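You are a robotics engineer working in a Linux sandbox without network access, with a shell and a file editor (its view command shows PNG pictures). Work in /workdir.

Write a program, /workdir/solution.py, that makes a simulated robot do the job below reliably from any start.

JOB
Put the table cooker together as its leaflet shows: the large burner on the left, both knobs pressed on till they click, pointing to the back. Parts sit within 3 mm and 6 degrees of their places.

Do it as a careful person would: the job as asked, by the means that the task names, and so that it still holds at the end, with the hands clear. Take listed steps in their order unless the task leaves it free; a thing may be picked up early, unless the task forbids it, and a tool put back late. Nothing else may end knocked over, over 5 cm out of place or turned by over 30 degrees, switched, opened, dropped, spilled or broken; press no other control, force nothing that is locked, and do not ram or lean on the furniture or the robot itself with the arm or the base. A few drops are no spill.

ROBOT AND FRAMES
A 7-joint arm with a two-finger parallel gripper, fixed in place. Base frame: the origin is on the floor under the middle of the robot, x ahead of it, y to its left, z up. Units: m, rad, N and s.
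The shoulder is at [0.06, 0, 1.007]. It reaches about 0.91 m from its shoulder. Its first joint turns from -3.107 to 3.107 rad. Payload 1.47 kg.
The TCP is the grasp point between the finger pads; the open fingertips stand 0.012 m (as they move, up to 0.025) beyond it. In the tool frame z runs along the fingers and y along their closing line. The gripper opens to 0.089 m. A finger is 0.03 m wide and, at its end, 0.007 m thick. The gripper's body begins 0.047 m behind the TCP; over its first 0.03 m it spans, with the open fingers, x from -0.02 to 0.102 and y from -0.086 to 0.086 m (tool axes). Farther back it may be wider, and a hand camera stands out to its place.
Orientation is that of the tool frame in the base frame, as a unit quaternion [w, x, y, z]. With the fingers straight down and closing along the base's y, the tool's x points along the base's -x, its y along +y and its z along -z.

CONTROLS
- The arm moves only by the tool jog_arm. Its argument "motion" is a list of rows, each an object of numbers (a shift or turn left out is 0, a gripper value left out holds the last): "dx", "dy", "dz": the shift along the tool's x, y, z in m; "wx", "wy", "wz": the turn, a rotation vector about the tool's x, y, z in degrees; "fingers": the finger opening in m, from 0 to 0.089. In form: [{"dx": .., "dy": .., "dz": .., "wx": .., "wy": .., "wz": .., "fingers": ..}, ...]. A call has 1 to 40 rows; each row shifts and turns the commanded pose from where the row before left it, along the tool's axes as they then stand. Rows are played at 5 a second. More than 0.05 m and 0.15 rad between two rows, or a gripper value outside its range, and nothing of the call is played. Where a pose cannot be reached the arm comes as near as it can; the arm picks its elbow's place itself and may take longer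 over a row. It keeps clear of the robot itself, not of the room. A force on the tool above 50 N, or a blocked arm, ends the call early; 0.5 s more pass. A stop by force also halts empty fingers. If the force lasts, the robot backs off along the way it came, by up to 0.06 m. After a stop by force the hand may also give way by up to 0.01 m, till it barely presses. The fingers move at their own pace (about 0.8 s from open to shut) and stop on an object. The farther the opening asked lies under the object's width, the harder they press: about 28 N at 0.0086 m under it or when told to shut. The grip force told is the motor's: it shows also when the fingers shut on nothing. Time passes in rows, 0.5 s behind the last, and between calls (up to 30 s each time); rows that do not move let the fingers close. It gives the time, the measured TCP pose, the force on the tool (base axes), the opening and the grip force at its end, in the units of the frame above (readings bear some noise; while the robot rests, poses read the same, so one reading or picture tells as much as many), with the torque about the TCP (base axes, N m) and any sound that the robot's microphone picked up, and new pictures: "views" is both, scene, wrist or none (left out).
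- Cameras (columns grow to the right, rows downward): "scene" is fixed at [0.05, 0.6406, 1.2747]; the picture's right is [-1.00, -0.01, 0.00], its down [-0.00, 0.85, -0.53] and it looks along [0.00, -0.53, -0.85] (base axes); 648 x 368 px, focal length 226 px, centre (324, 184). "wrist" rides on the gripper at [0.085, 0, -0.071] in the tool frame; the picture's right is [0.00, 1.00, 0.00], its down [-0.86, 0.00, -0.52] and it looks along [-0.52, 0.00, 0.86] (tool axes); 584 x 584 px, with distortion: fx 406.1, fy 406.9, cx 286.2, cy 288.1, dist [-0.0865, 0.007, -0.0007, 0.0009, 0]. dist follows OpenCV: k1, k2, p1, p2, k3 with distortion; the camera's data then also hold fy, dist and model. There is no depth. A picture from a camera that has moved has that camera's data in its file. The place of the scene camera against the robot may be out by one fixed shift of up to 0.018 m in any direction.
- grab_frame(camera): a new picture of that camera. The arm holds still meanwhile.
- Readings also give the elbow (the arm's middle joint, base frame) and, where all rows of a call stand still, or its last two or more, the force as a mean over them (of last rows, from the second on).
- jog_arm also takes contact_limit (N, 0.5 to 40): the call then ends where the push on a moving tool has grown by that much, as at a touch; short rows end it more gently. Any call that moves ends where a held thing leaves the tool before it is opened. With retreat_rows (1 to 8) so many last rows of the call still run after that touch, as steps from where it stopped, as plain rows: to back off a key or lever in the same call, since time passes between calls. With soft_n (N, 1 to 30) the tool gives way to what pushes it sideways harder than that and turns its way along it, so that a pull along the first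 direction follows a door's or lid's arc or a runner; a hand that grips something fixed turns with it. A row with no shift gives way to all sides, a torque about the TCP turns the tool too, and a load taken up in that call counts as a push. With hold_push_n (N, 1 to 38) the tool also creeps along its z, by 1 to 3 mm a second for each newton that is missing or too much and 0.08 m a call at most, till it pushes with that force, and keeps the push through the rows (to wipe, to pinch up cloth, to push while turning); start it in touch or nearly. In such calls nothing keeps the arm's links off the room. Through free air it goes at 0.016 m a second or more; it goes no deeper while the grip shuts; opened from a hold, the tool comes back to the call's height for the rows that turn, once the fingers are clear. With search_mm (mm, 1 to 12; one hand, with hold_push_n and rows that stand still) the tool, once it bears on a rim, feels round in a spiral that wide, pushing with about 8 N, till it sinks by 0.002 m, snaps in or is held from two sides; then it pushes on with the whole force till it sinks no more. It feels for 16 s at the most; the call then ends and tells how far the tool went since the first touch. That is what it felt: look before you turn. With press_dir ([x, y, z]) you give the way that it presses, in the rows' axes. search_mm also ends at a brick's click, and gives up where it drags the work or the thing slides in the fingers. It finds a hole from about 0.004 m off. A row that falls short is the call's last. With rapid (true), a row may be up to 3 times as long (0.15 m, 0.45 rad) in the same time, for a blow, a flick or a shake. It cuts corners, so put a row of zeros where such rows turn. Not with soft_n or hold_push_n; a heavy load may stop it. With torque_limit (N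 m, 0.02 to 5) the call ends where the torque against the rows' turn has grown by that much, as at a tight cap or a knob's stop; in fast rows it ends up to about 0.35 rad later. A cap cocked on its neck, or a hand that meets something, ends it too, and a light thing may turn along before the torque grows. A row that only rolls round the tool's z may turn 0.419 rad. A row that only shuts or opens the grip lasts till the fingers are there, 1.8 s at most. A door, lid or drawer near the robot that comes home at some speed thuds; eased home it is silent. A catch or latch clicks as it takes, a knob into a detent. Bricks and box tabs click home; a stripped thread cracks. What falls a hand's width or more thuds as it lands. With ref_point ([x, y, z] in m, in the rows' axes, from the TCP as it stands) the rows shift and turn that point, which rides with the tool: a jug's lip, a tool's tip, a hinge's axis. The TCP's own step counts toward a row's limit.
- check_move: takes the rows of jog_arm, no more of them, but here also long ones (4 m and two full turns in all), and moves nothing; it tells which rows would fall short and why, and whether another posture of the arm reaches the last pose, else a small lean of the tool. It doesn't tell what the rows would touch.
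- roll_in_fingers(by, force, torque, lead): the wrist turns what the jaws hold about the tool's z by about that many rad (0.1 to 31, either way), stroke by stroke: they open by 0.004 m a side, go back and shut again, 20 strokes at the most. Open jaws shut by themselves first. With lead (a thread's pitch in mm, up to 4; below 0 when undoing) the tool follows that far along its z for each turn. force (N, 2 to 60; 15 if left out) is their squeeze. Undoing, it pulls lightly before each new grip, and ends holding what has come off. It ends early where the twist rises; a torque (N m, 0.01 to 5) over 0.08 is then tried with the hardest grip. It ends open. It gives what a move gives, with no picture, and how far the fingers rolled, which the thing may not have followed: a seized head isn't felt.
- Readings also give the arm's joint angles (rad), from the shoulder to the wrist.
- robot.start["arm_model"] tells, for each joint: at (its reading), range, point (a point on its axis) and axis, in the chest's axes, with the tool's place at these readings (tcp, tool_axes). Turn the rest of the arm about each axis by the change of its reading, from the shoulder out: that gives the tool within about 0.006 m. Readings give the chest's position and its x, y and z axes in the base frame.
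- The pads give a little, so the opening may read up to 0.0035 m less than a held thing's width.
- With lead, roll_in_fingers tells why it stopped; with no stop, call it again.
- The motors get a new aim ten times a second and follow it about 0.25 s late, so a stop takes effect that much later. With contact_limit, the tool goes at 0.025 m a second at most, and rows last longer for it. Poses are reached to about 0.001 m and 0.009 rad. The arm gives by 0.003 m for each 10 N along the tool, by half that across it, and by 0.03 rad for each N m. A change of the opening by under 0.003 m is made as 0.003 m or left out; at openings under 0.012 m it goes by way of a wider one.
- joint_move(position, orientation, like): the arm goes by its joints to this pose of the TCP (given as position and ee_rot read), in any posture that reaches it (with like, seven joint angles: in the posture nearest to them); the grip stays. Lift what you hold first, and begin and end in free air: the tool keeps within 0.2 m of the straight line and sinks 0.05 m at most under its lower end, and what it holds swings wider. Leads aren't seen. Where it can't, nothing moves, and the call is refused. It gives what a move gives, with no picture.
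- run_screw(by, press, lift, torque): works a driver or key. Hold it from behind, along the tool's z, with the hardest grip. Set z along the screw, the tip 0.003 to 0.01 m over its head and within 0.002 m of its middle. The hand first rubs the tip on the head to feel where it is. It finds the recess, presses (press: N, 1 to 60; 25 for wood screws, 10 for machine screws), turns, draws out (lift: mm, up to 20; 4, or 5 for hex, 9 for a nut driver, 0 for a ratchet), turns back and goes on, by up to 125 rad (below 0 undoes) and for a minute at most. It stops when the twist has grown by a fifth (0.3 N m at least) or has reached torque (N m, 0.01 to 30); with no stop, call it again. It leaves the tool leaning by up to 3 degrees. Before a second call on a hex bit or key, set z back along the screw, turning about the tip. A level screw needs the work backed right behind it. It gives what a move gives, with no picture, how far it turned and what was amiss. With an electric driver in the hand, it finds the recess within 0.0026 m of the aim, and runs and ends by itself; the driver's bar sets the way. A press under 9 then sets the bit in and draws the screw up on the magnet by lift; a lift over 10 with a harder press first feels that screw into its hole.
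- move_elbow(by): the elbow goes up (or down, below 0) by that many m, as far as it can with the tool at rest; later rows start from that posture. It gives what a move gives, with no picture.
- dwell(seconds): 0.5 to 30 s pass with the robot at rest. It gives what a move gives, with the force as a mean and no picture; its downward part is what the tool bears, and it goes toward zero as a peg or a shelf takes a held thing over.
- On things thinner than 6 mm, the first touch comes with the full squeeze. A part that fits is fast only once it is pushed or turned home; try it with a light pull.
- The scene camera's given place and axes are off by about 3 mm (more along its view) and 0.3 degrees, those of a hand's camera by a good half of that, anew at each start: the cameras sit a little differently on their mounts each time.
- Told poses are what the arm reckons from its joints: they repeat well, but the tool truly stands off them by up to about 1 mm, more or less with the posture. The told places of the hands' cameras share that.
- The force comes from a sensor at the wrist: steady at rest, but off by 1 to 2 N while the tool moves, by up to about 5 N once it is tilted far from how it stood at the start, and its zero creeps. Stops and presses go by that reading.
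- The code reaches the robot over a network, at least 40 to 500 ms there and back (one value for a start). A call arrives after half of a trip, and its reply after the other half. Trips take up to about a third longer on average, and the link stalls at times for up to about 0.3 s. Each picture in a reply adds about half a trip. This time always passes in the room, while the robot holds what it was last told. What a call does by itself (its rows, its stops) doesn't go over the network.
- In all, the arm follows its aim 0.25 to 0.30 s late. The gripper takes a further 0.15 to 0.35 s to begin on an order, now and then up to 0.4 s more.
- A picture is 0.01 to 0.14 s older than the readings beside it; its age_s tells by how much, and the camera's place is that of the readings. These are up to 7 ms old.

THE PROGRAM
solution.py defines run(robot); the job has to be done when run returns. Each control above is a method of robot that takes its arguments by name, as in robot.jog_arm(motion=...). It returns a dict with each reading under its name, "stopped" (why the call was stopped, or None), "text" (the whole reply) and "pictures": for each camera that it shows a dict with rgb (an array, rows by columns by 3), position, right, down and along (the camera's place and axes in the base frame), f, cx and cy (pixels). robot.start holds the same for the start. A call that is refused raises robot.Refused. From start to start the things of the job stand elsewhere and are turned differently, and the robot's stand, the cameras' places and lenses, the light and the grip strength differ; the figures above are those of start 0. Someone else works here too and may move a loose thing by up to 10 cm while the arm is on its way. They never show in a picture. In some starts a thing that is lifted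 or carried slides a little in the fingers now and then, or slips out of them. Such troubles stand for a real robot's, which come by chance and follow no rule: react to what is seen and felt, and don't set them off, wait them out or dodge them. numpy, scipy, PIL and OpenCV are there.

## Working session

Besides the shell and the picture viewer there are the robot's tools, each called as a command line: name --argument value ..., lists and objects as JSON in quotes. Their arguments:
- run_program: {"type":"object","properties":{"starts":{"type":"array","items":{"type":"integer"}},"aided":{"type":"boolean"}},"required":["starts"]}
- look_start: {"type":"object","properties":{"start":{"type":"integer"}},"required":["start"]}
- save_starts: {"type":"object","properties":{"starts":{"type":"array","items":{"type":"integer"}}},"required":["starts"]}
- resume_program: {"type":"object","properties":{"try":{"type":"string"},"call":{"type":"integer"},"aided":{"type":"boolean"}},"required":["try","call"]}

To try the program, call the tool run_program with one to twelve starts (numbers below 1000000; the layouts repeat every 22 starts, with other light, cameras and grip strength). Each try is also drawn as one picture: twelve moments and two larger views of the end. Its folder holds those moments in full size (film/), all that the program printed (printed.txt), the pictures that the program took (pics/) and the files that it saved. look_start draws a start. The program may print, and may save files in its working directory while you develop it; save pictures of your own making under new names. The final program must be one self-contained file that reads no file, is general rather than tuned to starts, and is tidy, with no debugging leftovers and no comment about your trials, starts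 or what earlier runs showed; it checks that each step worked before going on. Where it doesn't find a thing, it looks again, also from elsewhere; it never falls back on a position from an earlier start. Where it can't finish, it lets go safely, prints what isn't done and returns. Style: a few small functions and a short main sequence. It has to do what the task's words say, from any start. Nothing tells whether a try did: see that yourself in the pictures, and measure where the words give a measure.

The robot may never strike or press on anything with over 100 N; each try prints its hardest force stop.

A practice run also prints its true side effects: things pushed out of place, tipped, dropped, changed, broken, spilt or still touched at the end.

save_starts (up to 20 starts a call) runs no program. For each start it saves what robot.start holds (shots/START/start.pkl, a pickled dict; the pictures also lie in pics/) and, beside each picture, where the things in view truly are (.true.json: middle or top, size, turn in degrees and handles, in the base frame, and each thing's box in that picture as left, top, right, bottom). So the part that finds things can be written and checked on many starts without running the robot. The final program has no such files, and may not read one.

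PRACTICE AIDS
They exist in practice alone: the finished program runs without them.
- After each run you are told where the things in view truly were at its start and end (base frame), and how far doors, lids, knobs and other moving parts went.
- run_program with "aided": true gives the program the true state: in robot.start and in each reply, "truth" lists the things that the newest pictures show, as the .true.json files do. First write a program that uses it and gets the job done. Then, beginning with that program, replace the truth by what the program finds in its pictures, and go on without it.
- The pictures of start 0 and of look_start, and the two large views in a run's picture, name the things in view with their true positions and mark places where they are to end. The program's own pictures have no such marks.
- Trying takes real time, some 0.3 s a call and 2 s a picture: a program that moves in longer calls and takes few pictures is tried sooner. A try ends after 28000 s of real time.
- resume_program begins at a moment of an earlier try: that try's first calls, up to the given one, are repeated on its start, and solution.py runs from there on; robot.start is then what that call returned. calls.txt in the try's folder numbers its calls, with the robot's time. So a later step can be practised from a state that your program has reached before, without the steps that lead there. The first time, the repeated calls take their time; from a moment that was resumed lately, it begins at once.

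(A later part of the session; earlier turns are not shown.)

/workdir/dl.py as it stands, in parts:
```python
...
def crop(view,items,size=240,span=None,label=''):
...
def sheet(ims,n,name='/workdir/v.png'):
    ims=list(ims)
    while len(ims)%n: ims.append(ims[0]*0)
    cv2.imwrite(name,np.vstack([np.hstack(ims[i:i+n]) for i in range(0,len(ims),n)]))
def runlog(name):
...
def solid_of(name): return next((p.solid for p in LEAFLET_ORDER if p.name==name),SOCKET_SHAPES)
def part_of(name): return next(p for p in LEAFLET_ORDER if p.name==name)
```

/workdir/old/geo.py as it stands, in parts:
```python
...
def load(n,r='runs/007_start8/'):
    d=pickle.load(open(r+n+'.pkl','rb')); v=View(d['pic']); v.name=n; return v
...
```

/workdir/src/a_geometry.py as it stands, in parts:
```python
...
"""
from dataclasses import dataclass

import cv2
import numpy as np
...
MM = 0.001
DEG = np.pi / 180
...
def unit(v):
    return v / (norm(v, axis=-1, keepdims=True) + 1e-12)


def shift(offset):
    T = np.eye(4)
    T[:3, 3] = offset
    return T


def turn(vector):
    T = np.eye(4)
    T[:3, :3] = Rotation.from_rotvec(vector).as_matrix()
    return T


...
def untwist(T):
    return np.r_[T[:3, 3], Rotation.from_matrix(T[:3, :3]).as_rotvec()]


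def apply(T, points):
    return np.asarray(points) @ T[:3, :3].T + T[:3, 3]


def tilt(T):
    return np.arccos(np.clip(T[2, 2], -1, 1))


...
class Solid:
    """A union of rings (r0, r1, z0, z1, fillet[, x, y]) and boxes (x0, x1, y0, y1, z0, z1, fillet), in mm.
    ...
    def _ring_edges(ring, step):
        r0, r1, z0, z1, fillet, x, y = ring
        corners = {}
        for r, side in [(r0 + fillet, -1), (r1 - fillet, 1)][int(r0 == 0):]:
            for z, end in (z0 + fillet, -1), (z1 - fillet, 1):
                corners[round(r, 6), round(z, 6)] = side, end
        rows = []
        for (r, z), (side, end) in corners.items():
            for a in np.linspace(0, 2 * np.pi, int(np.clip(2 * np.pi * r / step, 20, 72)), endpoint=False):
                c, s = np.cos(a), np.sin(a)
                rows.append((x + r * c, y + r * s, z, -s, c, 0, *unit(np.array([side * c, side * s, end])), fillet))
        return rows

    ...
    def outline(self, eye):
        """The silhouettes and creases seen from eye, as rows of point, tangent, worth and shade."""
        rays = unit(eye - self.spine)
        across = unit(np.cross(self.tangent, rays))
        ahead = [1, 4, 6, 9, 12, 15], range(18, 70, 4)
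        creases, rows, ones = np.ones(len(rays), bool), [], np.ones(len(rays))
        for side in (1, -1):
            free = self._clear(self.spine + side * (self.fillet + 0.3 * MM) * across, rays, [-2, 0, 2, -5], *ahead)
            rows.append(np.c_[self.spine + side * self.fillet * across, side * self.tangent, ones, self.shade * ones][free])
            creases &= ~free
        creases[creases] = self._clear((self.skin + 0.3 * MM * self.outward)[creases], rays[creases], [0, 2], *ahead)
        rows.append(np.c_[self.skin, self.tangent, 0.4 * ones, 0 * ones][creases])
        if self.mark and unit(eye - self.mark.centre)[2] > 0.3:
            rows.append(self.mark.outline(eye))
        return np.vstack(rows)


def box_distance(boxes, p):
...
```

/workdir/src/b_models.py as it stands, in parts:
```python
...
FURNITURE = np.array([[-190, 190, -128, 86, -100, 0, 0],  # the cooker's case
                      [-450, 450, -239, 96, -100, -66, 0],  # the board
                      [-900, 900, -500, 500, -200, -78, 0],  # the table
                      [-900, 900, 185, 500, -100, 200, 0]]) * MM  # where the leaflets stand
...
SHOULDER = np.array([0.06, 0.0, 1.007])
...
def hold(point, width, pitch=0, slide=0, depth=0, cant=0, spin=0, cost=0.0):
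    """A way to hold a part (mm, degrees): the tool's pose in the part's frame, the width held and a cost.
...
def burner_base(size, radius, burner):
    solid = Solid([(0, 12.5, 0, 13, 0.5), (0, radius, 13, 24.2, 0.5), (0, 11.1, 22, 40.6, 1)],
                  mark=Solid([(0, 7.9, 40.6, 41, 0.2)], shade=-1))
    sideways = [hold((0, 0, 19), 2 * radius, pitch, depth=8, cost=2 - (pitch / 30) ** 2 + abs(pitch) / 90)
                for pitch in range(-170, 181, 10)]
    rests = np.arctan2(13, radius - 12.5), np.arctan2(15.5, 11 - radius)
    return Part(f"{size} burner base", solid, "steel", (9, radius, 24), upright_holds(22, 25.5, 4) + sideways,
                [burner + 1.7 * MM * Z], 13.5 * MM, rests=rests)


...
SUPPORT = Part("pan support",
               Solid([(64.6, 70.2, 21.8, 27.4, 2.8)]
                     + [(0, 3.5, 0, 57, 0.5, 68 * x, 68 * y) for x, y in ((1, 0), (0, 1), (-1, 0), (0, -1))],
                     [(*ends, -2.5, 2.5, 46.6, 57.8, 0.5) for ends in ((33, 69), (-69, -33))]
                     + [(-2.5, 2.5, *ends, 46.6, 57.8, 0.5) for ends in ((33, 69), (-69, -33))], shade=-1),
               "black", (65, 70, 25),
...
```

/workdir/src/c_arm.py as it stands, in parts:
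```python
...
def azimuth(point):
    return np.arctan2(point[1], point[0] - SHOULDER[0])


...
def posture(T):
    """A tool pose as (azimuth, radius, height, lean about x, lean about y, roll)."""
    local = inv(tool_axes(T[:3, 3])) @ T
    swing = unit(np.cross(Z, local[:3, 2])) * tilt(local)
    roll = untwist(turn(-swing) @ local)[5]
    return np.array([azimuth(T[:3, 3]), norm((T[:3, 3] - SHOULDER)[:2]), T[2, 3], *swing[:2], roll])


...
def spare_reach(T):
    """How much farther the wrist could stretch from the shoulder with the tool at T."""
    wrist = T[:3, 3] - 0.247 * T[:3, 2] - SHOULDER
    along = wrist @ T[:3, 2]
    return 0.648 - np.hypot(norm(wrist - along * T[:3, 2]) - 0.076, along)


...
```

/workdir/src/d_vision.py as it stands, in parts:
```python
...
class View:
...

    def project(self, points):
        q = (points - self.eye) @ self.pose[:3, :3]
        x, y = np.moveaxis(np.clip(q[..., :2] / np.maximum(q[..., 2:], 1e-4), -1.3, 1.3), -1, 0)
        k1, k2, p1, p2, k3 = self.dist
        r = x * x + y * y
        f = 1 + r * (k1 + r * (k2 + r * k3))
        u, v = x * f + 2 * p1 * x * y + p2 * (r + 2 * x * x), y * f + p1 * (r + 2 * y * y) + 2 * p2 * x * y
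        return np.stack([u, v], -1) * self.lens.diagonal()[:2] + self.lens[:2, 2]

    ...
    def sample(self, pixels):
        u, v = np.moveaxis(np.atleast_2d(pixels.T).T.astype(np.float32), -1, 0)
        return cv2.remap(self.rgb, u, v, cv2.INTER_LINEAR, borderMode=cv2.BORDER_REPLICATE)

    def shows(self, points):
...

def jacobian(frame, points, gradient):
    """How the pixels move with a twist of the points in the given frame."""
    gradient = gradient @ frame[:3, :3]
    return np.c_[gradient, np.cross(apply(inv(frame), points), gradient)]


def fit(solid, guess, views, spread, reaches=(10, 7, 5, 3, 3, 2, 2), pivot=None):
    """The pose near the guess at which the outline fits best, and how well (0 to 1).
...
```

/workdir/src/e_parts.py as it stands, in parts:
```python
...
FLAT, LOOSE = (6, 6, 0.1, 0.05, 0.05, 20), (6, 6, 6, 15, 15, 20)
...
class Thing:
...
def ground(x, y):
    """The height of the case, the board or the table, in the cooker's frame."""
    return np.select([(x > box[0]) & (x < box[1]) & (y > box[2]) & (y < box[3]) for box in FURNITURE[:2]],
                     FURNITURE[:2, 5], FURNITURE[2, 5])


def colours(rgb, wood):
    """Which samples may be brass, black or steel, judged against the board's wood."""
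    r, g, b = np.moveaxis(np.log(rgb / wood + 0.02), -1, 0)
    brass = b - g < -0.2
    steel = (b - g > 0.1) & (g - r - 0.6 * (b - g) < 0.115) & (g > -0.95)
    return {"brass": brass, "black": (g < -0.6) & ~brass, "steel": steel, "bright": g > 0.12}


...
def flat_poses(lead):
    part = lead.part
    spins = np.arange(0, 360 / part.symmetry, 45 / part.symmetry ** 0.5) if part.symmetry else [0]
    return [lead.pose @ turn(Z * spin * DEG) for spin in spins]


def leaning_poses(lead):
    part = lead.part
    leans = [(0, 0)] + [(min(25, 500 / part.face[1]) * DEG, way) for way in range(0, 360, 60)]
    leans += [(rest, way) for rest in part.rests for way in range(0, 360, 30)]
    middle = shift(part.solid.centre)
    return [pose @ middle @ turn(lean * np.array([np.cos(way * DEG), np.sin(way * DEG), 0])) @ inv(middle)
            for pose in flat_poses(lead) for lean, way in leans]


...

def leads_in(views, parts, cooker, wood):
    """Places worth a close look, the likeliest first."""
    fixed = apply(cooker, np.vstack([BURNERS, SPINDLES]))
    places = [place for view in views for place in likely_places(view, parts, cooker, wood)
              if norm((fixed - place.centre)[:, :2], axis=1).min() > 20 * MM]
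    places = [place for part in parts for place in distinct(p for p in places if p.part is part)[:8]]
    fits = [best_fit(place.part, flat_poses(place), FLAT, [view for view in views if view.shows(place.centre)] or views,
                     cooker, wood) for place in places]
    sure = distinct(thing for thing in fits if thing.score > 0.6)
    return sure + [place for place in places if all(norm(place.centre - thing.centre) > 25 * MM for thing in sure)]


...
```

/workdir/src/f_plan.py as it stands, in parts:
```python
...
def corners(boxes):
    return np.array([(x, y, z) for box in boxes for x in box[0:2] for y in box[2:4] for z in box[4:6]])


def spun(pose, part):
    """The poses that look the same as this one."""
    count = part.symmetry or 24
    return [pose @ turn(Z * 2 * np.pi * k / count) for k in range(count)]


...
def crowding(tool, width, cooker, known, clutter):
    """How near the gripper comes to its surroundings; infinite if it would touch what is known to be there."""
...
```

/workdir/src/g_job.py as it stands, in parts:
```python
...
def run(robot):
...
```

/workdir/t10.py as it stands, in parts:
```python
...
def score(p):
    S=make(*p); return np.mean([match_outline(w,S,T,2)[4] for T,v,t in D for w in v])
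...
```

```bash
cd /workdir && cat > t12.py <<'EOF'
from dl import *
L=runlog('011_start10'); f=[f for f in L['fits'] if f['name']=='pan support'][-1]; T=f['pose']; print(T[:3,3], norm((T[:3,3]-SHOULDER)[:2]), (untwist(T)[5]-azimuth(T[:3,3]))/DEG%90)
C=L['cooker']
for pitch in range(16,81,8):
  h,w,c=hold((-(48 - abs(pitch) / 5), 0, 52), 5, pitch, depth=9)
  for P in spun(T,SUPPORT):
    t=P@h; ps=posture(t)
    if spare_reach(t)>-.01: print(pitch,'spare %.0f lifted %.0f / %.0f'%(spare_reach(t)/MM,spare_reach(shift(Z*.06)@t)/MM,spare_reach(shift(Z*.13)@t)/MM),'swing %.0f roll %.0f'%(np.hypot(*ps[3:5])/DEG,ps[5]/DEG),crowding(t,w,C,np.zeros((0,3)),np.zeros((0,3))))
EOF
python3 t12.py; python3 - <<'EOF'
import json,glob,numpy as np
for s in range(22):
    th={}
    for f in glob.glob(f'/workdir/shots/{s}/pics/*.true.json'):
        d=json.load(open(f)); d=d if isinstance(d,list) else d['things']
        for t in d:
            if t['name']=='pan support': th[tuple(t['centre'])]=t
    print(s,[(round(np.hypot(c[0]-.06,c[1]),3), round((t['yaw']-np.degrees(np.arctan2(c[1],c[0]-.06))+45)%90-45)) for c,t in th.items()],end='; ')
EOF
```

```text
[0.36915023 0.78179229 0.74602579] 0.8406979532015963 47.68408735667602
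48 spare 3 lifted 3 / -3 swing 43 roll 42 0.0
56 spare 14 lifted 17 / 14 swing 51 roll 42 0.0
56 spare -3 lifted -0 / -4 swing 51 roll -48 0.0
64 spare 23 lifted 28 / 28 swing 59 roll 41 0.0
64 spare 5 lifted 9 / 8 swing 59 roll -47 0.0
72 spare 27 lifted 35 / 38 swing 67 roll 41 0.0
72 spare 9 lifted 16 / 18 swing 67 roll -47 0.0
80 spare 28 lifted 39 / 45 swing 75 roll 40 0.0
80 spare 9 lifted 19 / 24 swing 75 roll -46 inf
0 [(np.float64(0.795), 37)]; 1 [(np.float64(0.708), -11), (np.float64(0.764), -33)]; 2 [(np.float64(0.795), -15), (np.float64(0.806), 22)]; 3 [(np.float64(0.78), -6), (np.float64(0.813), 2)]; 4 [(np.float64(0.824), -32), (np.float64(0.854), 22)]; 5 [(np.float64(0.741), -21), (np.float64(0.673), 32)]; 6 [(np.float64(0.724), 44), (np.float64(0.732), 23)]; 7 [(np.float64(0.74), 30), (np.float64(0.789), 37)]; 8 [(np.float64(0.8), 18), (np.float64(0.721), 17)]; 9 [(np.float64(0.749), 2), (np.float64(0.699), 22)]; 10 [(np.float64(0.845), 2), (np.float64(0.832), 0)]; 11 [(np.float64(0.739), -41), (np.float64(0.748), 37)]; 12 [(np.float64(0.772), -27), (np.float64(0.746), -41)]; 13 [(np.float64(0.688), 10), (np.float64(0.771), 45)]; 14 [(np.float64(0.787), -12), (np.float64(0.747), 34)]; 15 [(np.float64(0.825), -26), (np.float64(0.799), 14)]; 16 [(np.float64(0.693), -14), (np.float64(0.799), -31)]; 17 [(np.float64(0.796), 40), (np.float64(0.729), 29)]; 18 [(np.float64(0.841), -39), (np.float64(0.836), 27)]; 19 [(np.float64(0.795), -2), (np.float64(0.799), -21)]; 20 [(np.float64(0.722), -29), (np.float64(0.85), 34)]; 21 [(np.float64(0.737), 32), (np.float64(0.827), 5)]; 
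```

save_starts --starts '[32,54,76,98,120,142,40,62,42,64]'

```text
shots/32: start.pkl, pics/000_scene.true.json, pics/000_wrist.true.json
shots/54: start.pkl, pics/000_scene.true.json, pics/000_wrist.true.json
shots/76: start.pkl, pics/000_scene.true.json, pics/000_wrist.true.json
shots/98: start.pkl, pics/000_scene.true.json, pics/000_wrist.true.json
shots/120: start.pkl, pics/000_scene.true.json, pics/000_wrist.true.json
shots/142: start.pkl, pics/000_scene.true.json, pics/000_wrist.true.json
shots/40: start.pkl, pics/000_scene.true.json, pics/000_wrist.true.json
shots/62: start.pkl, pics/000_scene.true.json, pics/000_wrist.true.json
shots/42: start.pkl, pics/000_scene.true.json, pics/000_wrist.true.json
shots/64: start.pkl, pics/000_scene.true.json, pics/000_wrist.true.json
```

```bash
cd /workdir; python3 - <<'EOF'
import json,glob,numpy as np
for s in (10,32,54,76,98,120,142,18,40,62,20,42,64):
    th={}
    for f in glob.glob(f'/workdir/shots/{s}/pics/*.true.json'):
        d=json.load(open(f)); d=d if isinstance(d,list) else d['things']
        for t in d:
            if t['name'] in('pan support','table cooker body'): th[tuple(t['centre'])]=t
    print(s,[(c,t['yaw']) for c,t in th.items()])
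EOF
```

```text
10 [((0.369, 0.786, 0.775), 161.0), ((0.858, 0.237, 0.781), 17.0)]
32 [((0.369, 0.786, 0.775), 161.0), ((0.858, 0.237, 0.781), 17.0), ((0.585, 0.444, 0.793), -49.0)]
54 [((0.369, 0.786, 0.775), 161.0), ((0.858, 0.237, 0.781), 17.0)]
76 [((0.369, 0.786, 0.775), 161.0), ((0.858, 0.237, 0.781), 17.0)]
98 [((0.369, 0.786, 0.775), 161.0)]
120 [((0.369, 0.786, 0.775), 161.0), ((0.858, 0.237, 0.781), 17.0), ((0.585, 0.444, 0.793), -49.0)]
142 [((0.369, 0.786, 0.775), 161.0), ((0.858, 0.237, 0.781), 17.0)]
18 [((0.321, 0.8, 0.775), 33.0), ((0.874, 0.192, 0.781), 130.0), ((0.579, 0.455, 0.793), -46.0)]
40 [((0.321, 0.8, 0.775), 33.0), ((0.874, 0.192, 0.781), 130.0)]
62 [((0.321, 0.8, 0.775), 33.0), ((0.874, 0.192, 0.781), 130.0), ((0.579, 0.455, 0.793), -46.0)]
20 [((0.333, 0.668, 0.775), -51.0), ((0.891, 0.177, 0.775), 136.0), ((0.641, 0.348, 0.793), -51.0)]
42 [((0.333, 0.668, 0.775), -51.0), ((0.891, 0.177, 0.775), 136.0)]
64 [((0.333, 0.668, 0.775), -51.0), ((0.891, 0.177, 0.775), 136.0), ((0.641, 0.348, 0.793), -51.0)]
```

```bash
cd /workdir && python3 - <<'EOF'
def sub(path, old, new, count=1):
    s=open(path).read()
    assert old in s, (path, old[:60])
    open(path,'w').write(s.replace(old,new,count))
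sub('src/a_geometry.py','from dataclasses import dataclass\n','from dataclasses import dataclass\nfrom functools import cached_property\n')
p='src/d_vision.py'
sub(p,'''    def project(self, points):''','''    @cached_property
    def edge_maps(self):
        """For eight directions, how clear an edge of that direction passes near each pixel."""
        dx, dy = (cv2.Sobel(self.rgb, -1, *order, scale=1 / 8) for order in ((1, 0), (0, 1)))
        slopes = np.array([norm(dy * np.cos(a) - dx * np.sin(a), axis=-1) for a in np.arange(8) * np.pi / 8])
        squares = np.maximum(slopes - np.roll(slopes, 4, axis=0), 0) ** 2
        return np.array([cv2.GaussianBlur(cv2.dilate(s / (s + 36), np.ones((3, 3))), (0, 0), 2) for s in squares])

    def project(self, points):''')
sub(p,'''def jacobian(''','''def best_shift(solid, T, views, shifts):
    """The pose, moved by one of the shifts, at which the outline follows the most edges, and its rough score."""
    scores = np.zeros(len(shifts))
    for view in views:
        outline = solid.outline(apply(inv(T), view.eye))
        outline = outline[view.shows(apply(T, outline[:, :3]))]
        outline = outline[::len(outline) // 60 + 1]
        points = apply(T, outline[:, :3])
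        along = view.project(points + MM * outline[:, 3:6] @ T[:3, :3].T) - view.project(points)
        direction = np.rint(np.arctan2(along[:, 1], along[:, 0]) * 8 / np.pi).astype(int) % 8
        pixels = np.rint(view.project(points + shifts[:, None])).clip(0, np.array(view.rgb.shape[1::-1]) - 1)
        u, v = np.moveaxis(pixels.astype(int), -1, 0)
        scores += view.edge_maps[direction, v, u] @ outline[:, 6] / max(outline[:, 6].sum(), 15)
    return shift(shifts[scores.argmax()]) @ T, scores.max()


def jacobian(''')
p='src/e_parts.py'
s=open(p).read()
a=s.index("def leaning_poses"); b=s.index("def leads_in")
s=s[:a]+'''def on_ground(part, pose, cooker):
    """The pose moved up or down until the part touches the ground."""
    x, y, z = apply(inv(cooker) @ pose, part.solid.skin).T
    return shift(Z * (ground(x, y) - z).max()) @ pose


def leaning_poses(lead, views, cooker):
    """The few ways to lean or lie near the lead that the pictures' edges support best."""
    part, middle = lead.part, shift(lead.part.solid.centre)
    leans = [(0, 0)] + [(lean * DEG, way) for lean in (11, 25) for way in range(0, 360, 60)]
    leans += [(rest, way) for rest in part.rests for way in range(0, 360, 24)]
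    sight = sum(view.eye - lead.centre for view in views)
    across = np.arange(-21, 22, 3) * MM
    shifts = np.array([(x, y, 0) + sight * up / sight[2] for x in across for y in across for up in (-4 * MM, 0, 4 * MM)])
    guesses = [on_ground(part, shift(lead.centre) @ turn(lean * np.array([np.cos(way * DEG), np.sin(way * DEG), 0]))
                         @ shift(-lead.pose[:3, 3]) @ pose @ inv(middle), cooker)
               for pose in flat_poses(lead) for lean, way in leans]
    rough = sorted((best_shift(part.solid, guess, views, shifts) for guess in guesses), key=lambda r: -r[1])
    return [pose for pose, _ in rough[:8]]


def best_fit(part, guesses, spread, views, cooker, wood):
    """Fit the part from the best of the guesses; score it by its edges, its colour and how it meets the ground."""
    if len(guesses) > 3:
        rough = sorted((fit(part.solid, guess, views, spread, (12, 8, 4)) for guess in guesses), key=lambda r: -r[1])
        guesses = [pose for pose, _ in rough[:3]]
    things = []
    for guess in guesses:
        pose, share = fit(part.solid, guess, views, spread)
        inside = apply(pose, part.solid.skin - 2.5 * MM * part.solid.outward)
        hits = [colours(view.sample(view.project(inside)), wood)[part.colour][:, 0] & view.shows(inside)
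                for view in views]
        gap = box_distance(FURNITURE, apply(inv(cooker) @ pose, part.solid.skin)).min()
        resting = np.interp(gap / MM, [-9, -4, 3, 8], [0.3, 1, 1, 0.85])
        if abs(gap) < 4 * MM:
            sight = unit(sum(view.eye - pose[:3, 3] for view in views))
            pose = shift(-gap * sight / sight[2]) @ pose
        things.append(Thing(part, pose, share * min(1.0, 0.55 + np.mean(hits, axis=1).max()) * resting))
    return max(things, key=lambda thing: thing.score)


def recognise(lead, views, cooker, wood):
    """The best of all the ways in which the part may lie near the lead."""
    leaning = best_fit(lead.part, leaning_poses(lead, views, cooker), LOOSE, views, cooker, wood)
    flat = best_fit(lead.part, flat_poses(lead), FLAT, views, cooker, wood)
    return leaning if leaning.score > flat.score + 0.05 else flat


'''+s[b:]
open(p,'w').write(s)
EOF
cat > t13.py <<'EOF'
# offline recognise test on logged close views with truth
from dl import *
import sys,multiprocessing as mp
TOP={'cap': 11.5, 'ish': 13, 'ort': 58, 'zel': 8, 'nob': 26.4, 'ase': 41, 'ing': 10}
def cases(run,only_tilted):
    L=runlog(run); seen=set()
    pics=[l for l in L['log'] if l['kind']=='pic' and 'examine' in l['stack']]
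    for a,b in zip(pics[::2],pics[1::2]):
        vs=[L['views'][a['n']],L['views'][b['n']]]
        for t in b['truth']:
            if t['name'][-3:] not in TOP: continue
            c=np.array(t['centre']); 
            if c[2]>.81 or norm(vs[0].project(c)-vs[1].project(c))>60 or norm(vs[0].project(c)-[286,240])>90: continue
            if only_tilted and not t['tilt']: continue
            key=(t['name'],tuple(t['centre']))
            if key in seen: continue
            seen.add(key); yield L,vs,t,a['n']
def work(run):
    out=[]; rng=np.random.default_rng(1)
    for L,vs,t,n in cases(run,sys.argv[2]=='t'):
        part=part_of(t['name']); C=L['cooker']; x,y,_=apply(inv(C),np.array(t['centre']))+rng.uniform(-.012,.012,3)
        t0=time.process_time(); th=recognise(Thing(part,C@shift([x,y,ground(x,y)])),vs,C,L['wood'])
        err=(apply(th.pose,[0,0,TOP[t['name'][-3:]]/2*MM])-t['centre'])/MM
        bad=norm(err)>2.5 or abs(tilt(th.pose)/DEG-t['tilt'])>3.5 or th.score<.5
        out.append((bad,f"{'BAD' if bad else '   '} {run[4:]} {n} {t['name']} tilt {tilt(th.pose)/DEG:.0f}/{t['tilt']} err {err.round(1)} score {th.score:.2f} {time.process_time()-t0:.1f}s"))
    return out
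if __name__=='__main__':
    runs=sorted(f.split('/')[-2] for f in glob.glob(f'/workdir/runs/{sys.argv[1]}*/log.pkl'))
    r=[o for out in mp.Pool(2).map(work,runs,1) for o in out]
    for bad,l in r:
        if bad or len(sys.argv)>3: print(l)
    print(len(r),'cases',sum(b for b,_ in r),'bad')
EOF
export OMP_NUM_THREADS=1 OPENBLAS_NUM_THREADS=1; time python3 t13.py 011 t v
```

```text
    start0 219 pan support tilt 7/7 err [-1.2 -0.7 -0.1] score 0.82 2.0s
    start1 48 drip dish tilt 13/13 err [ 0.8  0.3 -0.3] score 0.83 0.9s
    start1 170 small flame ring tilt 21/21 err [-0.4  0.2  0.6] score 0.72 0.6s
    start1 214 small burner cap tilt 24/24 err [-0.4  0.3  0.3] score 0.88 0.5s
    start10 30 drip dish tilt 13/13 err [ 1.4 -0.9 -0.8] score 0.81 0.8s
    start10 56 drip dish tilt 16/15 err [-0.2 -1.4  0.2] score 0.83 0.8s
    start10 262 pan support tilt 7/7 err [ 1.3 -0.7 -0.2] score 0.81 1.9s
    start11 92 small burner base tilt 125/125 err [-0.4 -0.8  0.1] score 0.59 0.9s
BAD start11 120 small burner base tilt 0/124 err [ 2.1 -9.4  0.4] score 0.20 0.9s
    start11 128 knob bezel tilt 23/23 err [-0.7 -0.4  0. ] score 0.78 0.5s
    start11 181 small burner base tilt 55/53 err [-0.7  0.2  0.9] score 0.57 0.8s
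BAD start11 298 pan support tilt 8/7 err [ 0.7 -0.1  1.9] score 0.50 1.9s
    start11 416 gas knob tilt 27/28 err [-1.3 -0.6  0.7] score 0.68 1.5s
    start12 53 drip dish tilt 10/10 err [-0.2  0.7  0.3] score 0.88 0.8s
    start15 184 small burner cap tilt 32/33 err [ 0.  -0.6  0.8] score 0.94 0.5s
    start15 207 pan support tilt 7/7 err [0.6 0.3 0.4] score 0.82 1.9s
BAD start18 206 pan support tilt 7/7 err [-0.5 -0.7  2.5] score 0.49 1.9s
    start2 52 drip dish tilt 13/13 err [-0.2  0.2  0.4] score 0.87 0.8s
    start20 50 drip dish tilt 11/11 err [ 0.5 -1.1  0.3] score 0.86 0.9s
    start21 143 small burner base tilt 123/125 err [-0.7  0.4 -0.1] score 0.62 0.9s
    start21 167 small burner base tilt 125/125 err [-0.2 -0.4  0.4] score 0.66 0.8s
    start21 243 small burner base tilt 54/53 err [ 0.  -0.3  1.1] score 0.54 0.9s
    start21 314 large burner cap tilt 19/19 err [-0.4  0.3 -0.2] score 0.90 0.5s
    start21 385 pan support tilt 7/7 err [0.  0.4 0.3] score 0.82 1.9s
    start3 140 small flame ring tilt 25/25 err [0.2 0.1 1.5] score 0.78 0.6s
    start3 186 small burner cap tilt 29/30 err [0.2 0.1 0.2] score 0.93 0.5s
    start3 231 pan support tilt 7/7 err [-0.3 -0.   0.5] score 0.82 1.9s
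    start4 184 small burner cap tilt 24/24 err [-0.7  0.3  0.7] score 0.91 0.4s
    start4 207 pan support tilt 7/7 err [-0.3  0.2  0.7] score 0.83 1.9s
29 cases 3 bad
real	0m19.052s
user	0m32.100s
sys	0m3.495s
```

```bash
cd /workdir && cat > t14.py <<'EOF'
from dl import *
ims=[]
for run,ns in (('011_start11',(96,157,159,185,187,189,163)),('011_start21',(177,260)),('011_start3',(87,)),('011_start1',(139,)),('011_start18',(80,))):
    L=runlog(run)
    for n in ns:
        fs=[f for f in L['fits'] if n in f['n'] and 'base' in f['name']]
        if not fs: continue
        f=max(fs,key=lambda f:f['share'])
        ims.append(crop(L['views'][n],[(solid_of(f['name']),f['pose'])],300,label=f"{run[9:]} {n} {f['share']:.2f}"))
sheet(ims,6)
EOF
python3 t14.py
```

```text
(no output)
```

View /workdir/v.png

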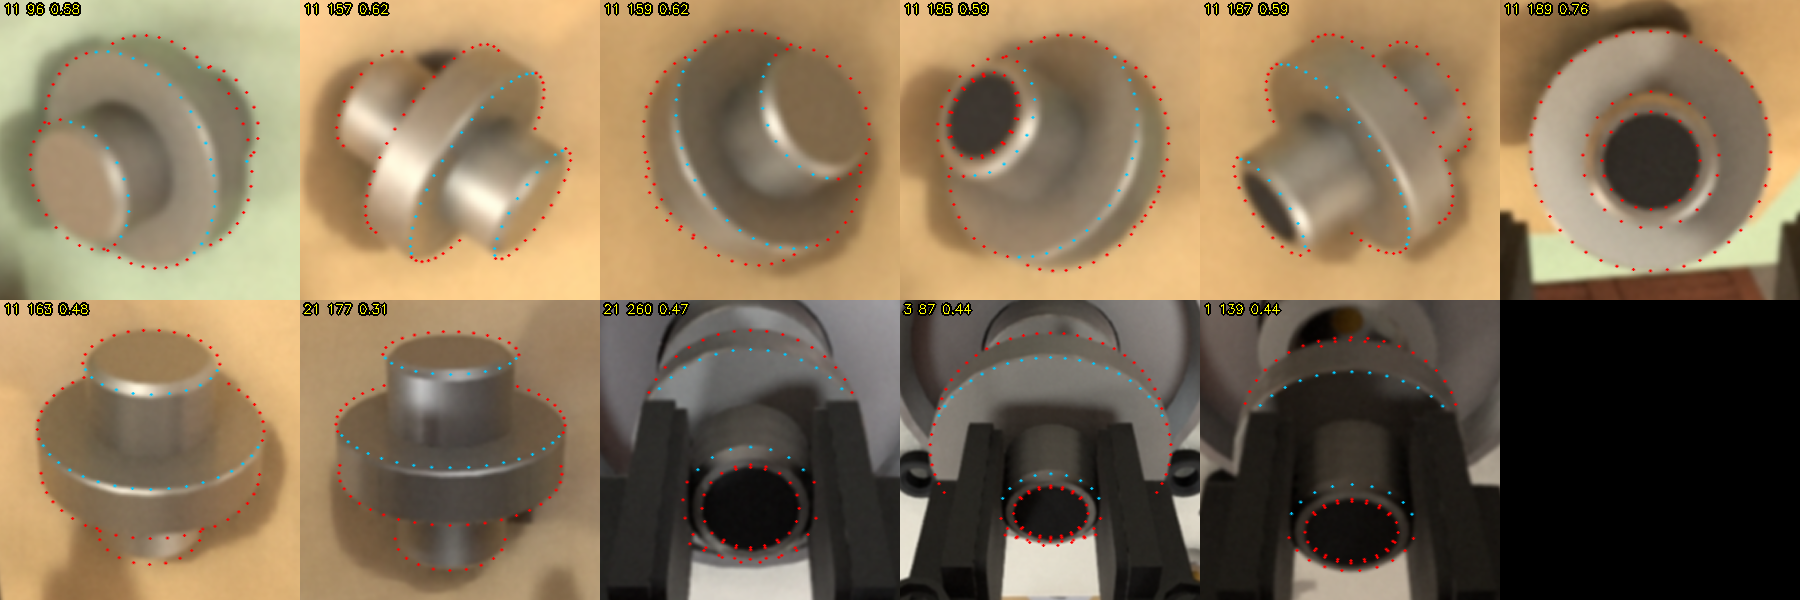

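```bash
cd /workdir && python3 - <<'EOF'
def sub(path, old, new, count=1):
    s=open(path).read()
    assert old in s, (path, old[:60])
    open(path,'w').write(s.replace(old,new,count))
p='src/a_geometry.py'
sub(p,'''        rows = []
        for (r, z), (side, end) in corners.items():''','''        rows = [(x, y, z, *Z, *X, r1) for z in np.arange(z0 + fillet + step / 2, z1 - fillet - step / 2, step)]
        for (r, z), (side, end) in corners.items():''')
sub(p,"creases, rows, ones = np.ones(len(rays), bool), [], np.ones(len(rays))","creases, rows, ones = self.fillet[:, 0] < 3 * MM, [], np.ones(len(rays))")
sub('src/b_models.py',"[(0, 12.5, 0, 13, 0.5), (0, radius, 13, 24.2, 0.5), (0, 11.1, 22, 40.6, 1)]","[(0, 12.3, 0, 15, 1.5), (0, radius, 13, 24.2, 0.8), (0, 11.1, 22, 40.6, 1.2)]")
sub('src/e_parts.py',"for lean in (11, 25) for way in range(0, 360, 60)]","for lean in (7, 15, 27) for way in range(0, 360, 45)]")
EOF
export OMP_NUM_THREADS=1 OPENBLAS_NUM_THREADS=1; time python3 t13.py 011 t v | grep -E "base|supp|BAD|cases|knob"
cat > t15.py <<'EOF'
from dl import *
L=runlog('011_start11'); vs=[L['views'][120],L['views'][122]]; t=[t for t in vs[1].truth if t['name']=='small burner base'][0]
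part=part_of(t['name']); C=L['cooker']; print(t, apply(inv(C),np.array(t['centre'])))
x,y,_=apply(inv(C),np.array(t['centre']))
lead=Thing(part,C@shift([x,y,ground(x,y)]))
ims=[]
for g in leaning_poses(lead,vs,C)[:6]:
    print(tilt(g)/DEG,(apply(g,part.solid.centre)-t['centre'])/MM, best_shift(part.solid,g,vs,np.zeros((1,3)))[1], fit(part.solid,g,vs,LOOSE)[1])
EOF
python3 t15.py
```

```text
    start0 219 pan support tilt 7/7 err [-1.1 -0.6 -0.1] score 0.82 3.7s
    start10 262 pan support tilt 7/7 err [ 1.2 -0.7 -0.2] score 0.81 5.0s
    start11 92 small burner base tilt 125/125 err [-0.5 -0.7  0. ] score 0.64 1.1s
BAD start11 120 small burner base tilt 14/124 err [-1.1 -1.6  2.4] score 0.39 1.0s
    start11 128 knob bezel tilt 23/23 err [-0.7 -0.4  0.2] score 0.76 0.7s
    start11 181 small burner base tilt 54/53 err [-0.7  0.2  0.7] score 0.61 1.0s
BAD start11 298 pan support tilt 7/7 err [ 0.9 -0.3  2.2] score 0.40 3.1s
    start11 416 gas knob tilt 27/28 err [-1.3 -0.6  0.7] score 0.69 2.5s
    start15 207 pan support tilt 7/7 err [0.5 0.3 0.4] score 0.84 4.1s
BAD start18 206 pan support tilt 7/7 err [0.4 0.  1.6] score 0.35 3.1s
    start21 143 small burner base tilt 124/125 err [-0.6  0.3  0. ] score 0.66 1.1s
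    start21 167 small burner base tilt 125/125 err [-0.  -0.4  0.4] score 0.70 1.1s
    start21 243 small burner base tilt 54/53 err [ 0.1 -0.2  0.8] score 0.59 1.1s
    start21 385 pan support tilt 7/7 err [0.  0.4 0.3] score 0.81 3.1s
    start3 231 pan support tilt 7/7 err [-0.3 -0.   0.4] score 0.82 3.3s
    start4 207 pan support tilt 7/7 err [-0.3  0.2  0.8] score 0.85 3.5s
29 cases 3 bad
{'name': 'small burner base', 'centre': [0.705, -0.074, 0.772], 'size': [0.044, 0.044, 0.041], 'yaw': -116.0, 'tilt': 124, 'foot_top_z': [0.739, 0.805]} [ 0.36868538 -0.17684255 -0.04608178]
124.42501085825887 [ 0.09137491 -0.11373191  0.24833996] 1.3406558362518441 0.4992606969494422
124.3839671011275 [-3.05752848  0.20055195 -3.79495128] 1.0973297942931828 0.5063480079089065
7.043350513237818 [-0.05752848 -2.79944805 -2.74358219] 1.0296504632415808 0.3816448752839796
15.098708196489467 [-0.05752848 -2.79944805 -1.64837743] 1.0613603995370495 0.36550762768526973
15.042992624347207 [-3.05752848  0.20055195 -1.67938645] 1.0700480916409267 0.36997896070961855
6.962404884827142 [-0.05752848 -2.79944805 -2.73782624] 1.064553032427781 0.37112580810124374
real	0m28.861s
user	0m51.722s
sys	0m2.532s
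```

```bash
cd /workdir && cat > t15.py <<'EOF'
from dl import *
ims=[]
for run,n in (('011_start11',298),('011_start18',206)):
    L=runlog(run); vs=[L['views'][n],L['views'][n+2]]; t=min((t for t in vs[1].truth if t['name']=='pan support'),key=lambda t:norm(vs[1].project(np.array(t['centre']))-[286,240]))
    part=part_of(t['name']); C=L['cooker']; 
    x,y,_=apply(inv(C),np.array(t['centre'])); print(x,y,[(f['share'],tilt(f['pose'])/DEG) for f in L['fits'] if n in f['n']][:1])
    lead=Thing(part,C@shift([x,y,ground(x,y)]))
    for g in leaning_poses(lead,vs,C)[:4]:
        T,sh=fit(part.solid,g,vs,LOOSE)
        print(round(tilt(g)/DEG),((apply(g,part.solid.centre)-t['centre'])/MM).round(1), best_shift(part.solid,g,vs,np.zeros((1,3)))[1].round(2), round(sh,2), box_distance(FURNITURE, apply(inv(C) @ T, part.solid.skin)).min()/MM)
    th=recognise(lead,vs,C,L['wood']); print(th.score)
    ims+=[crop(v,[(part.solid,th.pose)],420) for v in vs]
sheet(ims,4)
EOF
python3 t15.py
```

```text
-0.43574330209017087 0.01809353604602515 [(np.float64(0.7916680294412648), np.float64(7.236323249494494))]
15 [-0.   2.8  7.3] 0.91 0.24 -8.853144313964043
7 [-0.  -3.2 10.1] 0.91 0.26 -10.306270436408013
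0 [-3.  -6.2  1.9] 0.84 0.28 -10.9069348552263
15 [-0.   5.8  5.2] 0.73 0.23 -8.544804047909569
0.31384364062387793
-0.4278839507089348 0.04006025930586243 [(np.float64(0.7993330083291343), np.float64(7.1629148268799305))]
7 [6.2 0.3 1.8] 0.96 0.26 -7.633104571516419
7 [ 0.1 -0.1  0.3] 0.91 0.33 -1.9612148345006657
7 [ 0.2  0.3 -1.3] 0.88 0.3 -0.6220890747888758
7 [ 0.2 -2.7  2.2] 0.92 0.24 -8.242032453328566
0.3439923254013044
```

```bash
cd /workdir && python3 - <<'EOF'
def sub(path, old, new, count=1):
    s=open(path).read()
    assert old in s, (path, old[:60])
    open(path,'w').write(s.replace(old,new,count))
p='src/e_parts.py'
sub(p,'''    spins = np.arange(0, 360 / part.symmetry, 45 / part.symmetry ** 0.5) if part.symmetry else [0]
''','''    spins = np.arange(0, 360, 36) / part.symmetry if part.symmetry else [0]
''')
sub(p,'''    leaning = best_fit(lead.part, leaning_poses(lead, views, cooker), LOOSE, views, cooker, wood)
    flat = best_fit(lead.part, flat_poses(lead), FLAT, views, cooker, wood)
''','''    flat = best_fit(lead.part, flat_poses(lead), FLAT, views, cooker, wood)
    leaning = best_fit(lead.part, [flat.pose] + leaning_poses(lead, views, cooker), LOOSE, views, cooker, wood)
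''')
EOF
export OMP_NUM_THREADS=1 OPENBLAS_NUM_THREADS=1; time python3 t13.py 011 a v > /tmp/o.txt; grep -E "BAD|cases" /tmp/o.txt; grep -E "support" /tmp/o.txt | head -5; awk '/score/{for(i=1;i<=NF;i++) if($i=="score") s=$(i+1); k=$(($1=="BAD")?4:3)" "$(($1=="BAD")?5:4)" "$(($1=="BAD")?6:5); if(!(k in m)||s<m[k])m[k]=s} END{for(k in m)print k,m[k]}' /tmp/o.txt | sort
```

```text
BAD start11 120 small burner base tilt 14/124 err [-1.1 -1.6  2.4] score 0.39 1.0s
BAD start18 140 small flame ring tilt 4/0 err [-0.9 -0.1  1.6] score 0.61 0.6s
BAD start21 292 small flame ring tilt 5/0 err [-1.  -0.7  1.4] score 0.67 0.9s
BAD start4 140 small flame ring tilt 4/0 err [-1.3 -0.3  2.3] score 0.64 0.6s
136 cases 4 bad
    start0 219 pan support tilt 7/7 err [-1.1 -0.6 -0.1] score 0.82 5.3s
    start0 241 pan support tilt 0/0 err [-0.4 -0.2  0.4] score 0.80 5.1s
    start1 239 pan support tilt 0/0 err [-0.2  0.7  0.2] score 0.81 5.2s
    start1 261 pan support tilt 0/0 err [0.3 0.2 0.2] score 0.77 5.3s
    start1 272 pan support tilt 0/0 err [1.  0.7 0.2] score 0.78 5.4s
drip dish tilt 0.74
gas knob tilt 0.68
knob bezel tilt 0.72
large burner base 0.71
large burner cap 0.87
large flame ring 0.65
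pan support tilt 0.77
small burner base 0.39
small burner cap 0.88
small flame ring 0.61
real	2m8.616s
user	3m56.647s
sys	0m5.295s
```

```bash
cd /workdir && cat > t14.py <<'EOF'
from dl import *
ims=[]
for run in ('011_start4','011_start3','011_start15'):
    L=runlog(run)
    for f in L['fits']:
        if f['name']=='small flame ring' and (run!='011_start15' or f['stack'][-1]=='pick') or f['name']=='large flame ring' and f['stack'][-1]=='pick' and run!='011_start3':
            for n in f['n'][:1]: ims.append(crop(L['views'][n],[(solid_of(f['name']),f['pose'])],300,label=f"{run[9:]} {n} {f['stack'][-1]} {f['share']:.2f}"))
sheet(ims[:12],6)
EOF
python3 t14.py
```

```text
(no output)
```

View /workdir/v.png

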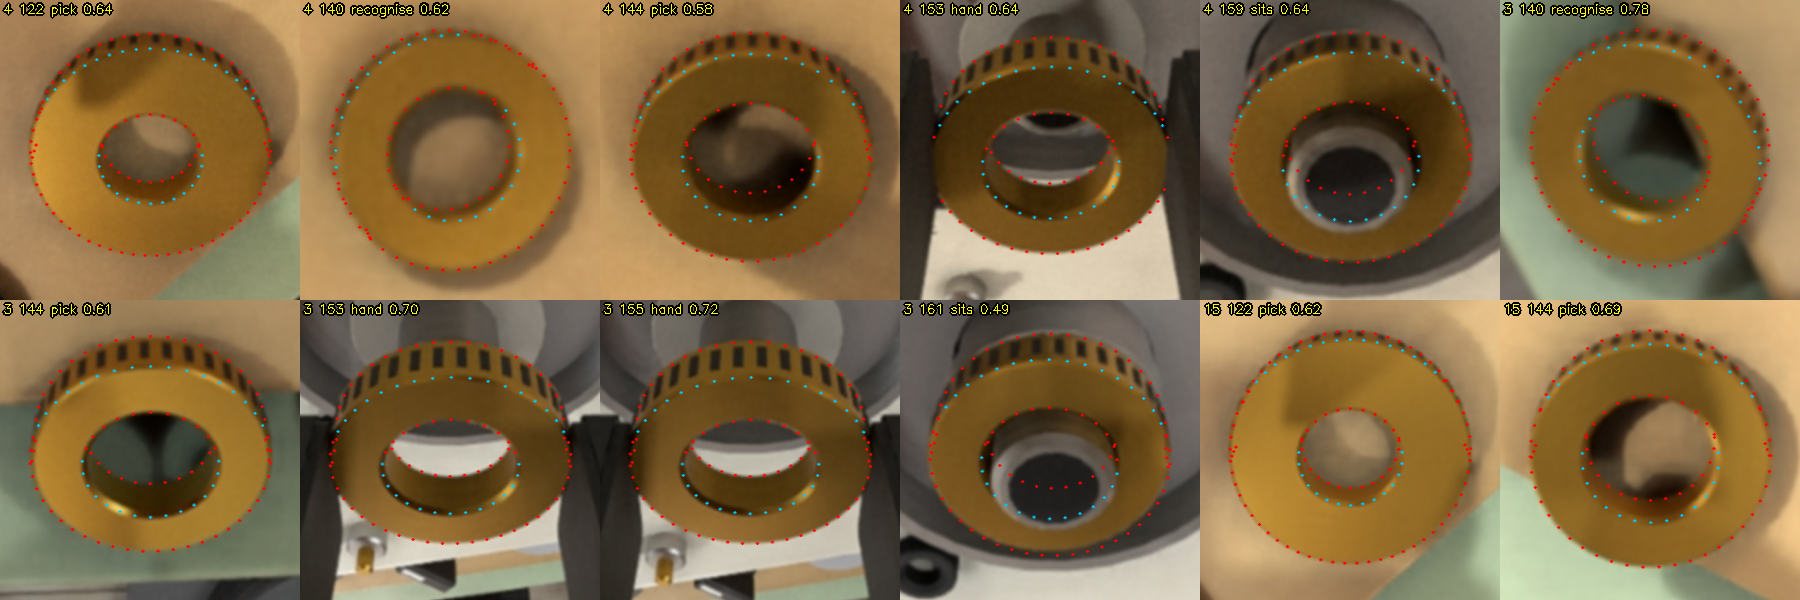

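```bash
cd /workdir && cat > t16.py <<'EOF'
# shape refit
from dl import *
import sys,multiprocessing as mp
from scipy.optimize import minimize
runs=['011_start%d'%s for s in (0,3,4,15,18,21,1,11)]
def data(names):
    D=[]
    for r in runs:
        L=runlog(r)
        for f in L['fits']:
            if f['name'] in names and f['share']>.4:
                k=f['stack'][-1]
                if k=='pick' or k=='hand' or (k=='recognise' and tilt(f['pose'])<.01):
                    D.append((f['name'],k,f['guess'] if k!='recognise' else f['pose'],[L['views'][n] for n in f['n']]))
    return D
def mean_share(D,make,p):
    S={n:make(n,p) for n in {d[0] for d in D}}
    return np.mean([fit(S[n],T,vs,(1,1,.3,.3,.3,1),(3,2,2))[1] for n,k,T,vs in D])
MODELS={
 'ring':(('large flame ring','small flame ring'),lambda n,p:Solid([(p[0],(29 if 'large' in n else 22)+p[1],p[4],p[2],p[3])]),[12.3,-.25,9.8,.3,0]),
 'bezel':(('knob bezel',),lambda n,p:Solid([(p[0],p[1],p[4],p[2],p[3])]),[8,20.8,7.5,.3,0]),
 'cap':(('large burner cap','small burner cap'),lambda n,p:Solid([(0,(29 if 'large' in n else 22)+p[0],p[3],p[1],p[2])],shade=-1),[0,7.5,.8,0]),
 'base':(('large burner base','small burner base'),lambda n,p:Solid([(0, p[0], 0, 15, 1.5), (0, (29 if 'large' in n else 22)+p[1], p[2], p[3], p[4]), (0, p[5], 22, p[6], p[7])],mark=Solid([(0, p[8], p[6], p[6]+.4, 0.2)], shade=-1)),[12.3,-.4,13,24.2,.8,11.1,40.6,1.2,7.9]),
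}
def work(key):
    names,make,p=MODELS[key]; D=data(names); D=D[::max(1,len(D)//36)]; p=np.array(p,float); best=mean_share(D,make,p); first=best
    for step in (.6,.3,.3,.15):
        for i in range(len(p)):
            for s in (step,-step):
                while True:
                    q=p.copy(); q[i]+=s
                    try: v=mean_share(D,make,q) if all(r[4]>0 for r in make(names[0],q).rings) else 0
                    except Exception: v=0
                    if v>best+3e-4: best,p=v,q
                    else: break
    return key,len(D),round(first,3),round(best,3),p.round(2)
if __name__=='__main__':
    for r in mp.Pool(2).imap(work,MODELS): print(r)
EOF
export OMP_NUM_THREADS=1 OPENBLAS_NUM_THREADS=1; time python3 t16.py
```

```text
('ring', 50, np.float64(0.652), np.float64(0.659), array([12.3 , -0.25,  9.8 ,  0.45, -0.3 ]))
('bezel', 49, np.float64(0.709), np.float64(0.725), array([ 7.85, 20.95,  7.35,  0.3 ,  0.6 ]))
('cap', 44, np.float64(0.786), np.float64(0.789), array([0.  , 7.35, 0.65, 0.15]))
('base', 59, np.float64(0.601), np.float64(0.633), array([12.15, -0.4 , 13.3 , 23.9 ,  0.5 , 11.25, 41.05,  3.15,  7.9 ]))
real	1m5.781s
user	1m27.132s
sys	0m5.194s
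```

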